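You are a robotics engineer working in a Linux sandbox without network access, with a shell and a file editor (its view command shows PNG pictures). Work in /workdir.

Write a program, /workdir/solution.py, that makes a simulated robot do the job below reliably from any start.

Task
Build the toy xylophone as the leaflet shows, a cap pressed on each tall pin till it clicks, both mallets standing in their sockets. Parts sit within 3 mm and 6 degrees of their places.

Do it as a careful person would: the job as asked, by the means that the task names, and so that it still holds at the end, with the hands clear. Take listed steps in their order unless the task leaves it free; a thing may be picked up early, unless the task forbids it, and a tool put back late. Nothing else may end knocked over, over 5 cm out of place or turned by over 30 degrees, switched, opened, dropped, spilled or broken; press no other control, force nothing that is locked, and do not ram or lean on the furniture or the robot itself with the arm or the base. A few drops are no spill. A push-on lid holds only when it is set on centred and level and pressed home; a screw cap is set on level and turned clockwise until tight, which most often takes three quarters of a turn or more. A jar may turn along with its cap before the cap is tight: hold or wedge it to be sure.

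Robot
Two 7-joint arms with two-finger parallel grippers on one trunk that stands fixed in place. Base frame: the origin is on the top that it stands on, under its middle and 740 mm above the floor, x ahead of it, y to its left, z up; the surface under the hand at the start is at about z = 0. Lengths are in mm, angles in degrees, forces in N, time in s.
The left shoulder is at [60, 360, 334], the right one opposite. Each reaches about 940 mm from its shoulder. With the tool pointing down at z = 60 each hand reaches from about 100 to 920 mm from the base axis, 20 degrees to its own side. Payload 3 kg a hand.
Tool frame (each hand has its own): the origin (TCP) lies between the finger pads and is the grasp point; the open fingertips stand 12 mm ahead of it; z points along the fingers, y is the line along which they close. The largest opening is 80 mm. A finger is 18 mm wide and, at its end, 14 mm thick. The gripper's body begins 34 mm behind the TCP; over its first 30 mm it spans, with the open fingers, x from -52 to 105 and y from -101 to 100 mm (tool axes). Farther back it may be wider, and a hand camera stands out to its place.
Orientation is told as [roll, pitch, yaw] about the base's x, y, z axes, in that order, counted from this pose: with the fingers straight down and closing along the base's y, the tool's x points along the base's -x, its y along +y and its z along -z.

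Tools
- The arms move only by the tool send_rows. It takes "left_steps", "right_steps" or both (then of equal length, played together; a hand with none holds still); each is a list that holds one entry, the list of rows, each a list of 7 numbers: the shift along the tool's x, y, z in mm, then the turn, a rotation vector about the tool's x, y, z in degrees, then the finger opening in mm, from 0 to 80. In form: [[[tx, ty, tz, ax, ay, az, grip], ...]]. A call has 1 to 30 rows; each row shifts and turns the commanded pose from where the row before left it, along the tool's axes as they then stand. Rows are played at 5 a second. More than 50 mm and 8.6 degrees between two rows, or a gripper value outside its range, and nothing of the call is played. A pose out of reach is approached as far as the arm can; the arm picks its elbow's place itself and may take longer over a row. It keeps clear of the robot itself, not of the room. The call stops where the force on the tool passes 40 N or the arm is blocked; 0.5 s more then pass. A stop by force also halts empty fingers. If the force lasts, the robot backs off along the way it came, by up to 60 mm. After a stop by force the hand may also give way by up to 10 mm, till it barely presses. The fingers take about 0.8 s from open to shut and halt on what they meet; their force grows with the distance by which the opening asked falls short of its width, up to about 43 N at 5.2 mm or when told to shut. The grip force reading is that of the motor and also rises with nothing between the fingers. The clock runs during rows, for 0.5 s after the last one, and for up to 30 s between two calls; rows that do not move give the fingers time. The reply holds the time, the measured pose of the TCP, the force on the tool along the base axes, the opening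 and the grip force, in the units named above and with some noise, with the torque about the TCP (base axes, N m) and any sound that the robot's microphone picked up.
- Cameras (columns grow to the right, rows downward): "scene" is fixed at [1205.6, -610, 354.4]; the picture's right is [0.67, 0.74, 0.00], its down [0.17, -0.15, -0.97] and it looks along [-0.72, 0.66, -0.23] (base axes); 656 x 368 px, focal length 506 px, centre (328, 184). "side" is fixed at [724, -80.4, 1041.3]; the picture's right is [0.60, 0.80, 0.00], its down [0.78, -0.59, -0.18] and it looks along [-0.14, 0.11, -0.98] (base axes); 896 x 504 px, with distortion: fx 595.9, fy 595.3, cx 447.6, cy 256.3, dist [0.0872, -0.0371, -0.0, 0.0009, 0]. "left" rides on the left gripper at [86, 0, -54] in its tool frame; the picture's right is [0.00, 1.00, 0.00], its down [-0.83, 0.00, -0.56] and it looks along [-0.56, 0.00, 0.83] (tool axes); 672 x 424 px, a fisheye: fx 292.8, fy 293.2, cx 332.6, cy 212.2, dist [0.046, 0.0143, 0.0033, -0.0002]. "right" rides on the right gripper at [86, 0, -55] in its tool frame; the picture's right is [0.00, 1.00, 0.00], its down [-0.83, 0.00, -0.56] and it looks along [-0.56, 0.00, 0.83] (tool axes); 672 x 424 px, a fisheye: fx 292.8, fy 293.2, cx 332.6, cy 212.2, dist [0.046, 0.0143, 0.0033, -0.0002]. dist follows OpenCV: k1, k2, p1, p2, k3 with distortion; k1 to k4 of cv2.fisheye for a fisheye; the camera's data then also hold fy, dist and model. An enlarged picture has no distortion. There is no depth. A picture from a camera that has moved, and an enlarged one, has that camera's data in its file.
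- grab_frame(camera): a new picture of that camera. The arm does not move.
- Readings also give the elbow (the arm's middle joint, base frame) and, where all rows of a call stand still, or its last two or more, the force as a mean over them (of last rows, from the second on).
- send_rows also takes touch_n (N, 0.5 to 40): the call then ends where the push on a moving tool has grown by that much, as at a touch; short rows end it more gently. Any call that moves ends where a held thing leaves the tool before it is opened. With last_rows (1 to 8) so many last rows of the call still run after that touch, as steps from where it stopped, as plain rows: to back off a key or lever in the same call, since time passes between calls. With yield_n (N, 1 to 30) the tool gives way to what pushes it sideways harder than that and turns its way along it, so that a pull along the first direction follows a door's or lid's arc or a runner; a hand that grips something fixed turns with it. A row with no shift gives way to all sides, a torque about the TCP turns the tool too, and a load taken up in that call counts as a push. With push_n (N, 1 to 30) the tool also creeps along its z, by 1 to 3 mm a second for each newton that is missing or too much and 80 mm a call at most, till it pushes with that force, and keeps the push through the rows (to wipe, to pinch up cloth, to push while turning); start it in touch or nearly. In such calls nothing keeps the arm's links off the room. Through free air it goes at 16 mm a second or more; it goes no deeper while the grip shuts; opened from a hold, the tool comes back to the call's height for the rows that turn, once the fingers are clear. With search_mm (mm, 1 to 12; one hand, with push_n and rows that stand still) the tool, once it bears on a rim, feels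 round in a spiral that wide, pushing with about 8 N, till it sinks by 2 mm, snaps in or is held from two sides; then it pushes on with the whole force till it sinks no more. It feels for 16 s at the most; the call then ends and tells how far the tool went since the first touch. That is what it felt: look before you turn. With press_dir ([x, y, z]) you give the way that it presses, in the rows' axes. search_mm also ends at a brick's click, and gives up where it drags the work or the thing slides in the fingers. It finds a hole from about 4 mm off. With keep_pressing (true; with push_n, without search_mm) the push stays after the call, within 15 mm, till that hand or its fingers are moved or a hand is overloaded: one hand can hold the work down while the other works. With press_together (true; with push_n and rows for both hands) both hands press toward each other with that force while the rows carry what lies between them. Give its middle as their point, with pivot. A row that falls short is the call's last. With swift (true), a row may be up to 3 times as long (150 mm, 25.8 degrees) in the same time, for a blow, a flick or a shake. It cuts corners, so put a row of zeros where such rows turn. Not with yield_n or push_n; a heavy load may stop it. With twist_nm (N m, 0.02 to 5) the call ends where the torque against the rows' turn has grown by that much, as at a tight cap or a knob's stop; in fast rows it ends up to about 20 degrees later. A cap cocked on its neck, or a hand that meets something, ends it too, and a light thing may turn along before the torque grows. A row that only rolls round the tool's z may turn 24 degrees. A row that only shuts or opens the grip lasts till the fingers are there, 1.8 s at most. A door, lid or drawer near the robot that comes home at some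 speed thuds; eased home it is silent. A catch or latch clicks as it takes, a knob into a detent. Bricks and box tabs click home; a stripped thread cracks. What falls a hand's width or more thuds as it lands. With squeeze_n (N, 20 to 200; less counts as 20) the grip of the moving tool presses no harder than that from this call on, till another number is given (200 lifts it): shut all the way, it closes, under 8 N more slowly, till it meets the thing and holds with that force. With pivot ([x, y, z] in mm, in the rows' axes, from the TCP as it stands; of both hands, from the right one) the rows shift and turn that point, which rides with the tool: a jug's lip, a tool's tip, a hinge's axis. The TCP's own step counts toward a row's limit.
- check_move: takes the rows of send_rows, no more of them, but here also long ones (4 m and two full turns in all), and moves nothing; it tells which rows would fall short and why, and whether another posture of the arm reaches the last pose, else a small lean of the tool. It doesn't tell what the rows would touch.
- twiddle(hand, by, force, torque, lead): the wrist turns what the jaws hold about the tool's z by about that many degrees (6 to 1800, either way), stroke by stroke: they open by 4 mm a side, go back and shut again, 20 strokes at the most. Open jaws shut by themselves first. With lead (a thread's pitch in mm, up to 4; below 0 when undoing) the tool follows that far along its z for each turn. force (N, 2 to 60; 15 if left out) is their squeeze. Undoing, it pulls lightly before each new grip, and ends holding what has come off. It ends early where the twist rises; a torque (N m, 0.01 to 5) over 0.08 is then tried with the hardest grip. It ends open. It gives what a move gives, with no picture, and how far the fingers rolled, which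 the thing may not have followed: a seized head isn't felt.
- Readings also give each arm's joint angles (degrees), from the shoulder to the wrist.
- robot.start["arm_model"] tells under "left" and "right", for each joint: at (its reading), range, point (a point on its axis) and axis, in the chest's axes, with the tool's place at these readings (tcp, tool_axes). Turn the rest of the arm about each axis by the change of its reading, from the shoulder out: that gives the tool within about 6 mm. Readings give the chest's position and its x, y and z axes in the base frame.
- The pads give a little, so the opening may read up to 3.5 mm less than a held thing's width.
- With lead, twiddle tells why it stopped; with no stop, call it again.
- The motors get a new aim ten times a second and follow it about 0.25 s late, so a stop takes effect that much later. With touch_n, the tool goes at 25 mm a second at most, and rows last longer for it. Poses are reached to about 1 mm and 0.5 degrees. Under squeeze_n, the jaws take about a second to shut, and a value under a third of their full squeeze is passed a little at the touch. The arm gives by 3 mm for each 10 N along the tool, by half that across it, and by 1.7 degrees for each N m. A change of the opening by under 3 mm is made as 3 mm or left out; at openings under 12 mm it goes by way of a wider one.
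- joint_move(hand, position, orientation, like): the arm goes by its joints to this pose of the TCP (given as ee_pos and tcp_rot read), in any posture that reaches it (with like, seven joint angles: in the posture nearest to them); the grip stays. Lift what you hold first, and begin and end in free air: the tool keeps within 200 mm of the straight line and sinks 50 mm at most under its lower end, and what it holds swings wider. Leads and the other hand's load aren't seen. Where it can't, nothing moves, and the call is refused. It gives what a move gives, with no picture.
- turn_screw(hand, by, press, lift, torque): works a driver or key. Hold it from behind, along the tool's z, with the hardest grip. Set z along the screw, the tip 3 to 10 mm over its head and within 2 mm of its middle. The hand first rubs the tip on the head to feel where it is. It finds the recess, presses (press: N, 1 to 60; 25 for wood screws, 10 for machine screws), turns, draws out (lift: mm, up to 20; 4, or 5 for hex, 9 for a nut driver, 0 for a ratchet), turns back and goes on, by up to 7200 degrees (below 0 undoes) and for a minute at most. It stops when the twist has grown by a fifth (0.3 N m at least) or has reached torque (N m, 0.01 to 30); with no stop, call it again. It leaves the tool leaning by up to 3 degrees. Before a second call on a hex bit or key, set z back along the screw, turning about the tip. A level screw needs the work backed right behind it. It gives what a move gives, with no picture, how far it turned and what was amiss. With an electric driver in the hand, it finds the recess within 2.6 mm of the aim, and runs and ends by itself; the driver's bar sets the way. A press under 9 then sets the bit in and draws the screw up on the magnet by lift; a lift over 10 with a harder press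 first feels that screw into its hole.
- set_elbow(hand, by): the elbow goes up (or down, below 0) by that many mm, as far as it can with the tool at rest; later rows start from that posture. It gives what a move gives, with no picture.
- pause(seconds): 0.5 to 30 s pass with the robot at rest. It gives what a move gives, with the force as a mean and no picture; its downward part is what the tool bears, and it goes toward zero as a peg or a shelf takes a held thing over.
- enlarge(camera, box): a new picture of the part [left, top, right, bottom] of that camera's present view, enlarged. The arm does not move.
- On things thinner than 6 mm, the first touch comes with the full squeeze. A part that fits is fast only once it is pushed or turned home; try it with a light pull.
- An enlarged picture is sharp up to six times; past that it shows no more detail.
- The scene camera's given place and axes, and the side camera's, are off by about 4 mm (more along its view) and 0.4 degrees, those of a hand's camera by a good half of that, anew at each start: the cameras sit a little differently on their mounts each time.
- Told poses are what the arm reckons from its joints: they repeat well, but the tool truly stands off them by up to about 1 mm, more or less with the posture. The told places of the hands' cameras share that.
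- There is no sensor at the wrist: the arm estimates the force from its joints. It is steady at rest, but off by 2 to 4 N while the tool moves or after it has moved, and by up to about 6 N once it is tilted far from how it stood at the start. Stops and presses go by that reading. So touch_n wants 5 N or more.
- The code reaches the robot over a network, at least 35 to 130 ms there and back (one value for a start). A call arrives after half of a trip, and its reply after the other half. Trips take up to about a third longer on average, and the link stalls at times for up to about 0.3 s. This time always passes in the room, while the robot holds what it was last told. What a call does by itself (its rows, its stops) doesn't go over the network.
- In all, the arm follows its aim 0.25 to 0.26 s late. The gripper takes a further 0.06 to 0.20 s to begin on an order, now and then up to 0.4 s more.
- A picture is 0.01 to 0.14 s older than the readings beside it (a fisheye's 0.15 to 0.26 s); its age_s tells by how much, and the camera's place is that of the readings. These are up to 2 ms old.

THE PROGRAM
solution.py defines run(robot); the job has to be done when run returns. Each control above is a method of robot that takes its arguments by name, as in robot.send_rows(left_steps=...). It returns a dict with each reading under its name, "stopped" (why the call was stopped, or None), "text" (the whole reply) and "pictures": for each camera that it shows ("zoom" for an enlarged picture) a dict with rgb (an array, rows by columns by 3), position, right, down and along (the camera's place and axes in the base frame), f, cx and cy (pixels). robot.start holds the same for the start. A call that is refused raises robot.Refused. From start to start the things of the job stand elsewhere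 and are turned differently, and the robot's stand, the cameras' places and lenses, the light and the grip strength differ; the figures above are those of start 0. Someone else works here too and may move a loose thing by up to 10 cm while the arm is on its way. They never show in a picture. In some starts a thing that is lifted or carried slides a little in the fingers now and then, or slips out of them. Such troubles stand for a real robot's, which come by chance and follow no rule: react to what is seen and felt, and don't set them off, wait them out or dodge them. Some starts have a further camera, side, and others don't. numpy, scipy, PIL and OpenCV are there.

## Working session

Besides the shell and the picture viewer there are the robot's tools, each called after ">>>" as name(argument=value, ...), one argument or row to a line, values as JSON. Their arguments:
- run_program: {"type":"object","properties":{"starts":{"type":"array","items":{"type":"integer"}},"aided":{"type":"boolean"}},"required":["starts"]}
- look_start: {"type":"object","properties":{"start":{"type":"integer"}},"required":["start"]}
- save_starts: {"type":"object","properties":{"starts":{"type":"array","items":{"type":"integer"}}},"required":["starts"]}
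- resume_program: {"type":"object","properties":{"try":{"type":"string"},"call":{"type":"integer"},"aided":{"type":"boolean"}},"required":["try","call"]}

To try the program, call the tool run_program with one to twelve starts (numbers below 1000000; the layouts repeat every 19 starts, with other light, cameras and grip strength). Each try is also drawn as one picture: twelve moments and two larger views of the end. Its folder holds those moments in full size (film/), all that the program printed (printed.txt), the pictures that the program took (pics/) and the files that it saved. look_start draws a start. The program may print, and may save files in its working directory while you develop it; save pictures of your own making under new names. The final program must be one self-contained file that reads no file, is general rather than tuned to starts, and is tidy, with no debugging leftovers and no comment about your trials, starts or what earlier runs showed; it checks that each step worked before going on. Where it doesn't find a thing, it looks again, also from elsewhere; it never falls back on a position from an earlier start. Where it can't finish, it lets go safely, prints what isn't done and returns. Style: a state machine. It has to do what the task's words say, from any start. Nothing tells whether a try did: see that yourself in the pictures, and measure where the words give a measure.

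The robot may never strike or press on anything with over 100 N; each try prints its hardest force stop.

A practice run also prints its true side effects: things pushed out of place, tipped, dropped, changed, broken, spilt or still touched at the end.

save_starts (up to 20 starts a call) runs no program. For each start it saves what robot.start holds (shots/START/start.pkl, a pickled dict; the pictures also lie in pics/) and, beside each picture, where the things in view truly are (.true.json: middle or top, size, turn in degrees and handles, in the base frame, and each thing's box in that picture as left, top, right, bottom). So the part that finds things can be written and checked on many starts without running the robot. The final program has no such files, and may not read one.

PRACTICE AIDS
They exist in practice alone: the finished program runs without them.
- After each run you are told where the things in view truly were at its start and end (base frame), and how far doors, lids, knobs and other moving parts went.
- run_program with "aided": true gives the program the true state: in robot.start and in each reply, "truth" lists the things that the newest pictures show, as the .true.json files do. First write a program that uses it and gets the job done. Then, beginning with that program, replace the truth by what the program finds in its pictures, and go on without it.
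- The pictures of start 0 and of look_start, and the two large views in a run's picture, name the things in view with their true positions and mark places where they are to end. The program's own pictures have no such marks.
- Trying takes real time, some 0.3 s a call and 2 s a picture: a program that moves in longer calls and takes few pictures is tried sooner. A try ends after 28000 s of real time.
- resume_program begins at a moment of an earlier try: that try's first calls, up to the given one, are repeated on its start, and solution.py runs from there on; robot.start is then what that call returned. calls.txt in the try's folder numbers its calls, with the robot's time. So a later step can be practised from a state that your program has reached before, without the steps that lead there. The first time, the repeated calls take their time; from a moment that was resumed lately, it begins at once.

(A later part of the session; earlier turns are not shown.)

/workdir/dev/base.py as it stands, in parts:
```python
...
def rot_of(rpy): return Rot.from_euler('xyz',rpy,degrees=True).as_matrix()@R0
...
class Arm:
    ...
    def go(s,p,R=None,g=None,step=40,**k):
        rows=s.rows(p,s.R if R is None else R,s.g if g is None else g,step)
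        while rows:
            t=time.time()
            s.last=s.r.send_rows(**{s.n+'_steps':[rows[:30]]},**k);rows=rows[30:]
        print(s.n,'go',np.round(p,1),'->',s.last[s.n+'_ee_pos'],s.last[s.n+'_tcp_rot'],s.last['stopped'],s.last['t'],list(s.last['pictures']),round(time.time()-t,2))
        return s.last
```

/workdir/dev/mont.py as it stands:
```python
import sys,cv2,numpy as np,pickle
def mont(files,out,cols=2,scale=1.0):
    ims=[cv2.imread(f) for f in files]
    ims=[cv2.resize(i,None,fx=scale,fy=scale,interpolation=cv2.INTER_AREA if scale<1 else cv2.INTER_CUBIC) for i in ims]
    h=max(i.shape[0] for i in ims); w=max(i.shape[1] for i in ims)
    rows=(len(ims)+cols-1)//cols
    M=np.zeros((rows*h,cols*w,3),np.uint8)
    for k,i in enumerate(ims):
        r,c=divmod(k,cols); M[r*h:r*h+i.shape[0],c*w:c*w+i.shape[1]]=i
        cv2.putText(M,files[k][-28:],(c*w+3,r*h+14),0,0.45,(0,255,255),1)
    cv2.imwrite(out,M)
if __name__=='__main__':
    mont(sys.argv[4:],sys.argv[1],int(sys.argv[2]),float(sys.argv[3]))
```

>>> run_program(
  starts=[0],
  aided=true,
)

```text
start 0: the program ran to its end; ended at 5 s after 10 calls; force stops 0; side effects: none; picture: runs/002_start0/film.png
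truly, at the start (base frame, mm): xylophone frame middle [539.0, -184.0, 26.0], turned -153.0 degrees; red xylophone bar middle [450.0, 190.0, 5.0], turned -90.0 degrees; orange xylophone bar middle [450.0, 150.0, 5.0], turned -90.0 degrees; yellow xylophone bar middle [460.0, 110.0, 5.0], turned -90.0 degrees; green xylophone bar middle [460.0, 70.0, 5.0], turned -90.0 degrees; teal xylophone bar middle [618.0, 283.0, 5.0], turned -88.0 degrees; blue xylophone bar middle [605.0, 230.0, 5.0], turned -90.0 degrees; purple xylophone bar middle [605.0, 190.0, 5.0], turned -90.0 degrees; pink xylophone bar middle [585.0, 150.0, 5.0], turned -90.0 degrees; xylophone mallet middle [451.0, 230.0, 10.0], turned -90.0 degrees; xylophone mallet middle [437.0, 289.0, 10.0], turned -96.0 degrees; pin cap middle [650.0, 65.0, 8.0], turned -160.0 degrees; pin cap middle [665.0, -2.0, 8.0], turned -17.0 degrees; pin cap middle [575.0, -5.0, 8.0], turned -44.0 degrees; pin cap middle [561.0, 76.0, 8.0], turned -152.0 degrees; pin cap middle [600.0, 51.0, 8.0], turned 104.0 degrees
truly, at the end (base frame, mm): xylophone frame middle [539.0, -184.0, 26.0], turned -153.0 degrees; red xylophone bar middle [450.0, 190.0, 5.0], turned -90.0 degrees; orange xylophone bar middle [450.0, 150.0, 5.0], turned -90.0 degrees; yellow xylophone bar middle [460.0, 110.0, 5.0], turned -90.0 degrees; green xylophone bar middle [460.0, 70.0, 5.0], turned -90.0 degrees; teal xylophone bar middle [618.0, 283.0, 5.0], turned -88.0 degrees; blue xylophone bar middle [605.0, 230.0, 5.0], turned -90.0 degrees; purple xylophone bar middle [605.0, 190.0, 5.0], turned -90.0 degrees; pink xylophone bar middle [585.0, 150.0, 5.0], turned -90.0 degrees; xylophone mallet middle [451.0, 230.0, 10.0], turned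 -90.0 degrees; xylophone mallet middle [437.0, 289.0, 10.0], turned -96.0 degrees; pin cap middle [650.0, 65.0, 8.0], turned -160.0 degrees; pin cap middle [665.0, -2.0, 8.0], turned -17.0 degrees; pin cap middle [575.0, -5.0, 8.0], turned -44.0 degrees; pin cap middle [561.0, 76.0, 8.0], turned -152.0 degrees; pin cap middle [600.0, 51.0, 8.0], turned 104.0 degrees
ay([-1.e-03,  1.e+00, -4.e-04]), 'down': array([0.8276, 0.0011, 0.5613]), 'along': array([ 5.613e-01,  2.000e-04, -8.276e-01]), 'f': 454.6, 'cx': 329.8, 'cy': 554.0, 'age_s': 0.221, 'rgb': (672, 672, 3)}
1.55 times; it has an f, cx and cy of its own
[{'name': 'xylophone frame', 'centre': [539.0, -184.0, 26.0], 'size': [310.0, 170.0, 51.0], 'yaw': -153.0, 'tilt': 0, 'foot_top_z': [0.0, 51.0]}, {'name': 'red xylophone bar', 'centre': [450.0, 190.0, 5.0], 'size': [23.0, 150.0, 10.0], 'yaw': -90.0, 'tilt': 0, 'foot_top_z': [0.0, 10.0]}, {'name': 'orange xylophone bar', 'centre': [450.0, 150.0, 5.0], 'size': [23.0, 142.0, 10.0], 'yaw': -90.0, 'tilt': 0, 'foot_top_z': [0.0, 10.0]}, {'name': 'yellow xylophone bar', 'centre': [460.0, 110.0, 5.0], 'size': [23.0, 134.0, 10.0], 'yaw': -90.0, 'tilt': 0, 'foot_top_z': [0.0, 10.0]}, {'name': 'green xylophone bar', 'centre': [460.0, 70.0, 5.0], 'size': [23.0, 130.0, 10.0], 'yaw': -90.0, 'tilt': 0, 'foot_top_z': [0.0, 10.0]}, {'name': 'teal xylophone bar', 'centre': [618.0, 283.0, 5.0], 'size': [23.0, 123.0, 10.0], 'yaw': -88.0, 'tilt': 0, 'foot_top_z': [0.0, 10.0]}, {'name': 'blue xylophone bar', 'centre': [605.0, 230.0, 5.0], 'size': [23.0, 116.0, 10.0], 'yaw': -90.0, 'tilt': 0, 'foot_top_z': [0.0, 10.0]}, {'name': 'purple xylophone bar', 'centre': [605.0, 190.0, 5.0], 'size': [23.0, 109.0, 10.0], 'yaw': -90.0, 'tilt': 0, 'foot_top_z': [0.0, 10.0]}, {'name': 'pink xylophone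 bar', 'centre': [585.0, 150.0, 5.0], 'size': [23.0, 106.0, 10.0], 'yaw': -90.0, 'tilt': 0, 'foot_top_z': [0.0, 10.0]}, {'name': 'xylophone mallet', 'centre': [451.0, 230.0, 10.0], 'size': [28.0, 27.0, 148.0], 'yaw': -90.0, 'tilt': 87, 'foot_top_z': [-8.0, 27.0]}, {'name': 'xylophone mallet', 'centre': [437.0, 289.0, 10.0], 'size': [28.0, 27.0, 148.0], 'yaw': -96.0, 'tilt': 87, 'foot_top_z': [-8.0, 27.0]}, {'name': 'pin cap', 'centre': [650.0, 65.0, 8.0], 'size': [16.0, 16.0, 15.0], 'yaw': -160.0, 'tilt': 0, 'foot_top_z': [0.0, 15.0]}, {'name': 'pin cap', 'centre': [665.0, -2.0, 8.0], 'size': [16.0, 16.0, 15.0], 'yaw': -17.0, 'tilt': 0, 'foot_top_z': [0.0, 15.0]}, {'name': 'pin cap', 'centre': [575.0, -5.0, 8.0], 'size': [16.0, 16.0, 15.0], 'yaw': -44.0, 'tilt': 0, 'foot_top_z': [0.0, 15.0]}, {'name': 'pin cap', 'centre': [561.0, 76.0, 8.0], 'size': [16.0, 16.0, 15.0], 'yaw': -152.0, 'tilt': 0, 'foot_top_z': [0.0, 15.0]}, {'name': 'pin cap', 'centre': [600.0, 51.0, 8.0], 'size': [16.0, 16.0, 15.0], 'yaw': 104.0, 'tilt': 0, 'foot_top_z': [0.0, 15.0]}]
```

```bash
cd /workdir; ls -R runs | head -60; cut -c1-600 runs/002_start0/printed.txt; cat runs/002_start0/calls.txt | cut -c1-200
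```

```text
runs:
002_start0

runs/002_start0:
calls.txt
film
film.png
pics
printed.txt
solution.py

runs/002_start0/film:
00_0s.png
01_0s.png
02_0s.png
03_0s.png
04_0s.png
05_0s.png
06_5s.png
07_5s.png
08_5s.png
09_5s.png
10_5s.png
11_5s.png

runs/002_start0/pics:
000_left.json
000_left.png
000_right.json
000_right.png
000_scene.json
000_scene.png
000_side.json
000_side.png
002_zoom.json
002_zoom.png
003_zoom.json
003_zoom.png
004_zoom.json
004_zoom.png
005_zoom.json
005_zoom.png
006_zoom.json
006_zoom.png
007_zoom.json
007_zoom.png
008_zoom.json
008_zoom.png
010_zoom.json
010_zoom.png
['Refused', '__class__', '__copy__', '__deepcopy__', '__delattr__', '__dict__', '__dir__', '__doc__', '__eq__', '__firstlineno__', '__format__', '__ge__', '__getattr__', '__getattribute__', '__getstate__', '__gt__', '__hash__', '__init__', '__init_subclass__', '__le__', '__lt__', '__module__', '__ne__', '__new__', '__reduce__', '__reduce_ex__', '__repr__', '__setattr__', '__sizeof__', '__static_attributes__', '__str__', '__subclasshook__', '__weakref__', '_answer', '_n', 'start']
right go [ 560 -400  380] -> [559.5, -400.4, 379.8] [0.2, 0.1, 0.0] None 1.8 [] 1.46
t: 1.8
left_ee_pos: [523.6, 237.0, 349.9]
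left_tcp_rot: [0.0, 0.0, 0.0]
left_force: [-0.2, -0.1, 0.2]
left_ft_torque: [-0.06, -0.12, -0.06]
left_grip_width: 79.9
left_grasp_force: 0.2
left_joint angles: [7.7, -12.5, 6.8, 129.8, 1.7, 62.6, 13.5]
left_elbow: [70.0, 349.1, 660.1]
right_ee_pos: [559.5, -400.4, 379.8]
right_tcp_rot: [0.2, 0.1, 0.0]
right_force: [1.1, 1.5, 0.2]
right_ft_torque: [0.17, 0.13, 0.0]
right_grip_width: 79.9
right_grasp_force: 0.0
right_joint angles: [2.7, -9.9, -6.9, 122.5, -1.1, 67.3, -3.7]
right_elbow: [86.8, -369.1, 658.9]
right joints allow a turn about the tool's z of: [120.0, -210.0]
chest position: [-0.0, -0.1, 334.0]
chest axes: [[1.0, 0.0, 0.0], [0.0, 1.0, 0.0], [0.0, 0.0, 1.0]]
dict_keys(['stopped', 'text', 't', 'left_ee_pos', 'left_tcp_rot', 'left_force', 'left_ft_torque', 'left_grip_width', 'left_grasp_force', 'left_joint angles', 'left_elbow', 'right_ee_pos', 'right_tcp_rot', 'right_force', 'right_ft_torque', 'right_grip_width', 'right_grasp_force', 'right_joint angles', 'right_elbow', "right joints allow a turn about the tool's z of", 'chest position', 'chest axes', 'truth', 'pictures'])
{'position': array([1205.6, -610. ,  354.4]), 'right': array([0.6731, 0.7395, 0.    ]), 'down': array([ 0.1679, -0.1528, -0.9739]), 'along': array([-0.7202,  0.6556, -0.2271]), 'f': 1094.3, 'cx': 605.1, 'cy': 181.8, 'age_s': 0.024, 'rgb': (368, 656, 3)}
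{'position': array([1205.6, -610. ,  354.4]), 'right': array([0.6731, 0.7395, 0.    ]), 'down': array([ 0.1679, -0.1528, -0.9739]), 'along': array([-0.7202,  0.6556, -0.2271]), 'f': 2067.1, 'cx': 1076.3, 'cy': 302.6, 'age_s': 0.037, 'rgb': (368, 656, 3)}
{'position': array([1205.6, -610. ,  354.4]), 'right': array([0.6731, 0.7395, 0.    ]), 'down': array([ 0.1679, -0.1528, -0.9739]), 'along': array([-0.7202,  0.6556, -0.2271]), 'f': 2067.1, 'cx': 667.4, 'cy': 302.6, 'age_s': 0.031, 'rgb': (368, 656, 3)}
{'position': array([1205.6, -610. ,  354.4]), 'right': array([0.6731, 0.7395, 0.    ]), 'down': array([ 0.1679, -0.1528, -0.9739]), 'along': array([-0.7202,  0.6556, -0.2271]), 'f': 2188.7, 'cx': 1077.0, 'cy': 17.3, 'age_s': 0.024, 'rgb': (368, 656, 3)}
{'position': array([1205.6, -610. ,  354.4]), 'right': array([0.6731, 0.7395, 0.    ]), 'down': array([ 0.1679, -0.1528, -0.9739]), 'along': array([-0.7202,  0.6556, -0.2271]), 'f': 2188.7, 'cx': 644.0, 'cy': 82.3, 'age_s': 0.028, 'rgb': (368, 656, 3)}
{'position': array([1205.6, -610. ,  354.4]), 'right': array([0.6731, 0.7395, 0.    ]), 'down': array([ 0.1679, -0.1528, -0.9739]), 'along': array([-0.7202,  0.6556, -0.2271]), 'f': 1473.9, 'cx': 548.1, 'cy': -95.9, 'age_s': 0.021, 'rgb': (368, 656, 3)}
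{'position': array([1205.6, -610. ,  354.4]), 'right': array([0.6731, 0.7395, 0.    ]), 'down': array([ 0.1679, -0.1528, -0.9739]), 'along': array([-0.7202,  0.6556, -0.2271]), 'f': 2657.7, 'cx': 1079.8, 'cy': -294.4, 'age_s': 0.048, 'rgb': (368, 656, 3)}
5.26 times; it has an f, cx and cy of its own
right go [ 500 -184  200] -> [499.9, -183.1, 199.7] [-0.1, 0.0, 0.0] None 4.5 [] 1.87
{'position': array([ 414.5, -182.8,  255. ]), 'right': array([-1.e-03,  1.e+00, -4.e-04]), 'down': array([0.8276, 0.0011, 0.5613]), 'along': array([ 5.613e-01,  2.000e-04, -8.276e-01]), 'f': 454.6, 'cx': 329.8, 'cy': 554.0, 'age_s': 0.221, 'rgb': (672, 672, 3)}
1.55 times; it has an f, cx and cy of its own
[{'name': 'xylophone frame', 'centre': [539.0, -184.0, 26.0], 'size': [310.0, 170.0, 51.0], 'yaw': -153.0, 'tilt': 0, 'foot_top_z': [0.0, 51.0]}, {'name': 'red xylophone bar', 'centre': [450.0, 190.0, 5.0], 'size': [23.0, 150.0, 10.0], 'yaw': -90.0, 'tilt': 0, 'foot_top_z': [0.0, 10.0]}, {'name': 'orange xylophone bar', 'centre': [450.0, 150.0, 5.0], 'size': [23.0, 142.0, 10.0], 'yaw': -90.0, 'tilt': 0, 'foot_top_z': [0.0, 10.0]}, {'name': 'yellow xylophone bar', 'centre': [460.0, 110.0, 5.0], 'size': [23.0, 134.0, 10.0], 'yaw': -90.0, 'tilt': 0, 'foot_top_z': [0.0, 10.0]}, {'name': 'green xyl
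1 1.8 s send_rows
2 1.8 s enlarge
3 1.9 s enlarge
4 2.0 s enlarge
5 2.0 s enlarge
6 2.1 s enlarge
7 2.1 s enlarge
8 2.2 s enlarge
9 4.5 s send_rows
10 4.6 s enlarge
```

```bash
cd /workdir; python3 dev/mont.py v/a.png 2 1.4 runs/002_start0/pics/00{3,4,5,6,7,8}_zoom.png
```

```text
(no output)
```

View /workdir/v/a.png

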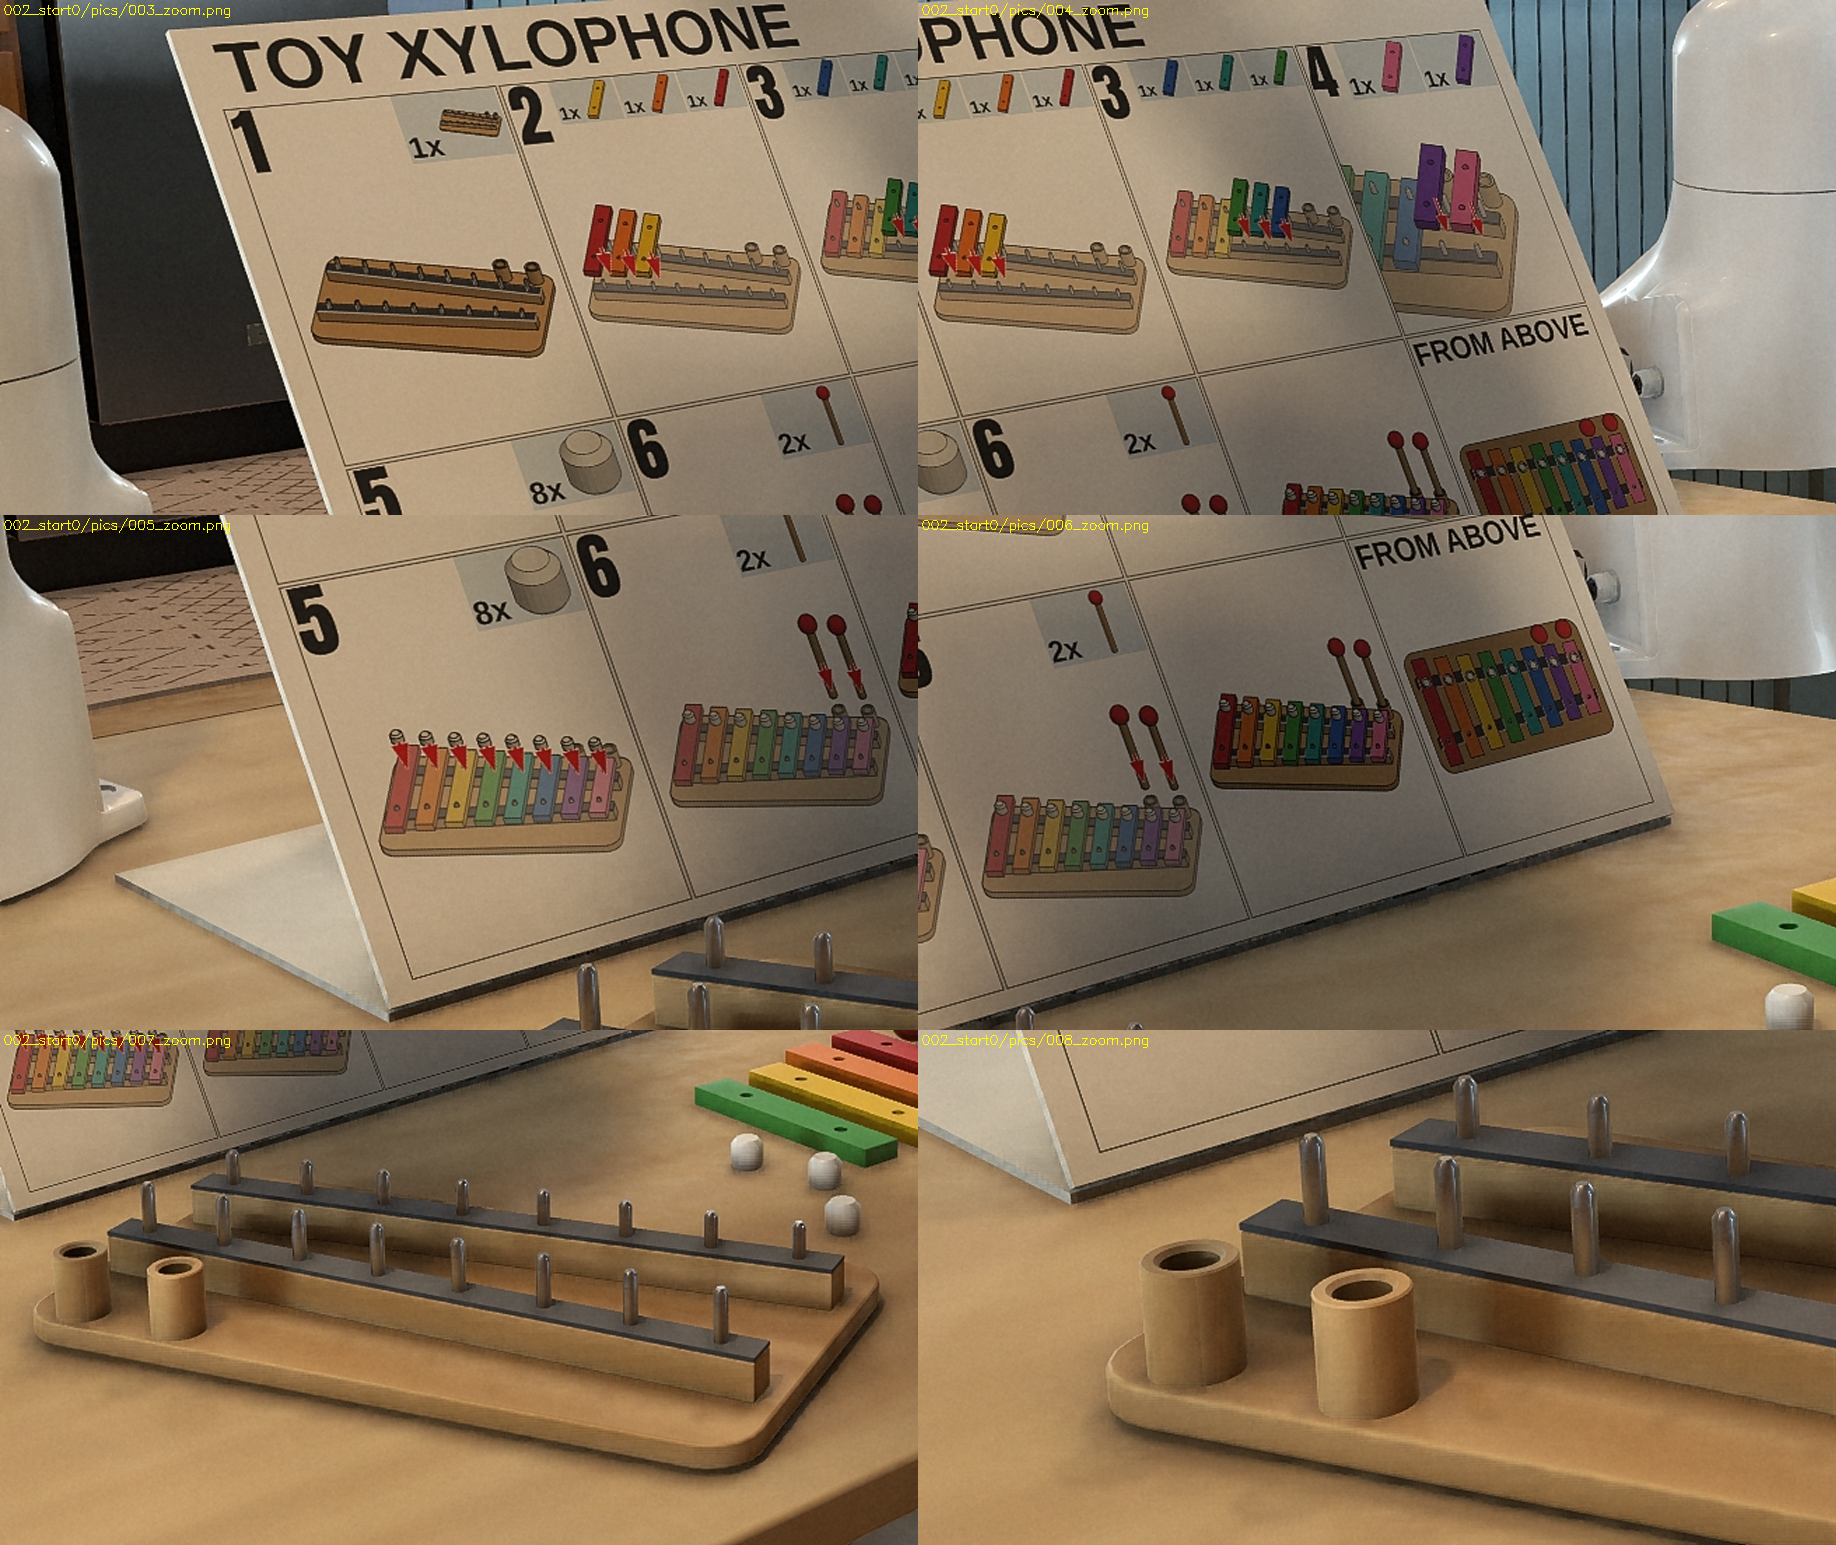

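View /workdir/runs/002_start0/pics/010_zoom.png

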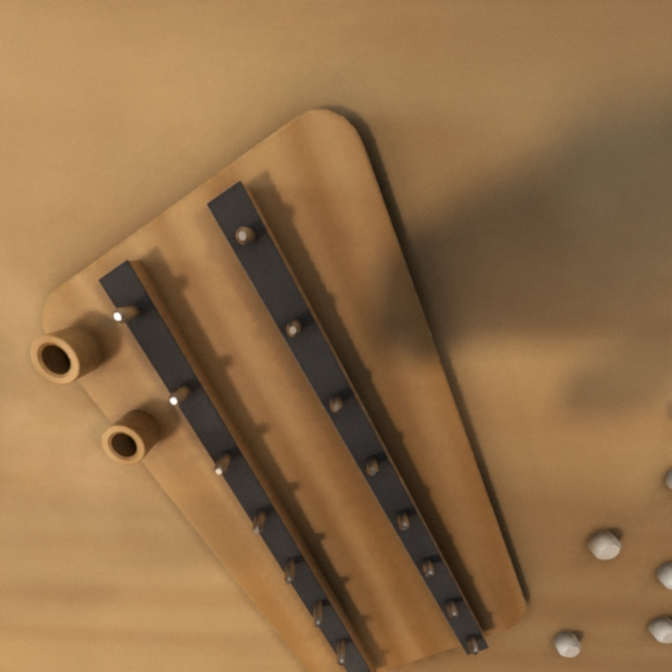

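```bash
cd /workdir; cat dev/base.py > solution.py; cat >> solution.py <<'E'
def run(robot):
    L=Arm(robot,'left');R=Arm(robot,'right')
    log=[]
    def shot(a,box=None,cam=None):
        t=time.time()
        z=robot.enlarge(camera=cam or a.n,box=box) if box else robot.grab_frame(camera=cam or a.n)
        print('shot',box,round(time.time()-t,2),z['text'][:80].replace('\n','|'),[k for k in z if k!='truth'][:6])
        p=list(z['pictures'].values())[0]
        log.append((a.n,{k:v for k,v in a.last.items() if k not in('pictures','truth')},p))
    F=np.array([539,-184,0.])
    for yaw in (-63,-18,27,72,117):
        Rm=rot_of([0,0,yaw])
        c=np.array([np.cos(np.radians(yaw)),np.sin(np.radians(yaw)),0])
        R.go(F+c*20+[0,0,150],Rm)
        R.last=robot.pause(seconds=0.5)
        shot(R); shot(R,[160,0,510,280])
    R.go([600,-300,200],rot_of([0,0,45]),g=26)
    R.go([700,-330,100])
    R.last=robot.pause(seconds=0.5)
    shot(R)
    shot(R,None,'scene')
    # left over the parts
    L.go([520,190,150]);L.go([500,190,70],g=26)
    L.last=robot.pause(seconds=0.5)
    shot(L);shot(L,[200,0,470,270]);shot(L,[250,230,420,400])
    L.go([600,51,70]);L.last=robot.pause(seconds=0.5);shot(L);shot(L,[290,140,390,240])
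    L.go([440,260,90]);L.last=robot.pause(seconds=0.5);shot(L);shot(L,[180,0,490,270])
    pickle.dump(log,open('log.pkl','wb'))
E
```

```text
(no output)
```

>>> run_program(
  starts=[0],
)

```text
start 0: the program ran to its end; ended at 30 s after 39 calls; force stops 0; side effects: none; picture: runs/003_start0/film.png
truly, at the start (base frame, mm): xylophone frame middle [539.0, -184.0, 26.0], turned -153.0 degrees; red xylophone bar middle [450.0, 190.0, 5.0], turned -90.0 degrees; orange xylophone bar middle [450.0, 150.0, 5.0], turned -90.0 degrees; yellow xylophone bar middle [460.0, 110.0, 5.0], turned -90.0 degrees; green xylophone bar middle [460.0, 70.0, 5.0], turned -90.0 degrees; teal xylophone bar middle [618.0, 283.0, 5.0], turned -88.0 degrees; blue xylophone bar middle [605.0, 230.0, 5.0], turned -90.0 degrees; purple xylophone bar middle [605.0, 190.0, 5.0], turned -90.0 degrees; pink xylophone bar middle [585.0, 150.0, 5.0], turned -90.0 degrees; xylophone mallet middle [451.0, 230.0, 10.0], turned -90.0 degrees; xylophone mallet middle [437.0, 289.0, 10.0], turned -96.0 degrees; pin cap middle [650.0, 65.0, 8.0], turned -160.0 degrees; pin cap middle [665.0, -2.0, 8.0], turned -17.0 degrees; pin cap middle [575.0, -5.0, 8.0], turned -44.0 degrees; pin cap middle [561.0, 76.0, 8.0], turned -152.0 degrees; pin cap middle [600.0, 51.0, 8.0], turned 104.0 degrees
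truly, at the end (base frame, mm): xylophone frame middle [539.0, -184.0, 26.0], turned -153.0 degrees; red xylophone bar middle [450.0, 190.0, 5.0], turned -90.0 degrees; orange xylophone bar middle [450.0, 150.0, 5.0], turned -90.0 degrees; yellow xylophone bar middle [460.0, 110.0, 5.0], turned -90.0 degrees; green xylophone bar middle [460.0, 70.0, 5.0], turned -90.0 degrees; teal xylophone bar middle [618.0, 283.0, 5.0], turned -88.0 degrees; blue xylophone bar middle [605.0, 230.0, 5.0], turned -90.0 degrees; purple xylophone bar middle [605.0, 190.0, 5.0], turned -90.0 degrees; pink xylophone bar middle [585.0, 150.0, 5.0], turned -90.0 degrees; xylophone mallet middle [451.0, 230.0, 10.0], turned -90.0 degrees; xylophone mallet middle [437.0, 289.0, 10.0], turned -96.0 degrees; pin cap middle [650.0, 65.0, 8.0], turned -160.0 degrees; pin cap middle [665.0, -2.0, 8.0], turned -17.0 degrees; pin cap middle [575.0, -5.0, 8.0], turned -44.0 degrees; pin cap middle [561.0, 76.0, 8.0], turned -152.0 degrees; pin cap middle [600.0, 51.0, 8.0], turned 104.0 degrees
0.77 1.44 times; it has an f, cx and cy of its own ['stopped', 'text', '1.44 times; it has an f, cx and cy of its own', 'pictures']
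right go [ 556.8 -174.9  150. ] -> [557.1, -175.1, 150.3] [0.0, 0.1, 27.4] None 8.0 [] 1.24
shot None 0.89 taken ['stopped', 'text', 'taken', 'pictures']
shot [160, 0, 510, 280] 0.78 1.44 times; it has an f, cx and cy of its own ['stopped', 'text', '1.44 times; it has an f, cx and cy of its own', 'pictures']
right go [ 545.2 -165.   150. ] -> [544.5, -164.6, 150.0] [-0.1, 0.1, 72.2] None 11.0 [] 1.22
shot None 0.82 taken ['stopped', 'text', 'taken', 'pictures']
shot [160, 0, 510, 280] 0.76 1.44 times; it has an f, cx and cy of its own ['stopped', 'text', '1.44 times; it has an f, cx and cy of its own', 'pictures']
right go [ 529.9 -166.2  150. ] -> [529.4, -165.7, 150.4] [0.0, -0.3, 117.1] None 13.9 [] 1.18
shot None 0.8 taken ['stopped', 'text', 'taken', 'pictures']
shot [160, 0, 510, 280] 0.76 1.44 times; it has an f, cx and cy of its own ['stopped', 'text', '1.44 times; it has an f, cx and cy of its own', 'pictures']
right go [ 600 -300  200] -> [600.0, -300.3, 200.9] [0.2, -0.2, 44.9] None 17.4 [] 1.81
right go [ 700 -330  100] -> [699.2, -329.6, 101.0] [0.1, 0.2, 45.2] None 18.8 [] 1.21
shot None 0.81 taken ['stopped', 'text', 'taken', 'pictures']
shot None 0.42 taken ['stopped', 'text', 'taken', 'pictures']
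left go [520 190 150] -> [520.3, 190.5, 149.5] [0.0, 0.0, 0.0] None 21.7 [] 1.32
left go [500 190  70] -> [499.8, 190.0, 70.1] [0.1, 0.1, -0.1] None 22.9 [] 0.94
shot None 0.95 taken ['stopped', 'text', 'taken', 'pictures']
shot [200, 0, 470, 270] 0.82 1.97 times; it has an f, cx and cy of its own ['stopped', 'text', '1.97 times; it has an f, cx and cy of its own', 'pictures']
shot [250, 230, 420, 400] 0.81 3.35 times; it has an f, cx and cy of its own ['stopped', 'text', '3.35 times; it has an f, cx and cy of its own', 'pictures']
left go [600  51  70] -> [600.1, 50.8, 70.0] [0.2, 0.2, 0.0] None 25.7 [] 1.23
shot None 0.82 taken ['stopped', 'text', 'taken', 'pictures']
shot [290, 140, 390, 240] 0.81 6.54 times; it has an f, cx and cy of its own ['stopped', 'text', '6.54 times; it has an f, cx and cy of its own', 'pictures']
left go [440 260  90] -> [439.2, 260.8, 90.1] [0.0, 0.0, 0.0] None 29.0 [] 1.61
shot None 0.77 taken ['stopped', 'text', 'taken', 'pictures']
shot [180, 0, 490, 270] 0.74 1.67 times; it has an f, cx and cy of its own ['stopped', 'text', '1.67 times; it has an f, cx and cy of its own', 'pictures']
```

```bash
cd /workdir; ls runs/003_start0 runs/003_start0/pics/*.png; python3 dev/mont.py v/a.png 3 1 $(ls runs/003_start0/pics/*.png | tail -n +5 | head -12);  python3 dev/mont.py v/b.png 3 1 $(ls runs/003_start0/pics/*.png | tail -n 7)
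```

```text
runs/003_start0/pics/000_left.png
runs/003_start0/pics/000_right.png
runs/003_start0/pics/000_scene.png
runs/003_start0/pics/000_side.png
runs/003_start0/pics/003_right.png
runs/003_start0/pics/004_zoom.png
runs/003_start0/pics/008_right.png
runs/003_start0/pics/009_zoom.png
runs/003_start0/pics/012_right.png
runs/003_start0/pics/013_zoom.png
runs/003_start0/pics/017_right.png
runs/003_start0/pics/018_zoom.png
runs/003_start0/pics/021_right.png
runs/003_start0/pics/022_zoom.png
runs/003_start0/pics/027_right.png
runs/003_start0/pics/028_scene.png
runs/003_start0/pics/032_left.png
runs/003_start0/pics/033_zoom.png
runs/003_start0/pics/034_zoom.png
runs/003_start0/pics/038_left.png
runs/003_start0/pics/039_zoom.png
runs/003_start0/pics/042_left.png
runs/003_start0/pics/043_zoom.png

runs/003_start0:
calls.txt
film
film.png
log.pkl
pics
printed.txt
solution.py
```

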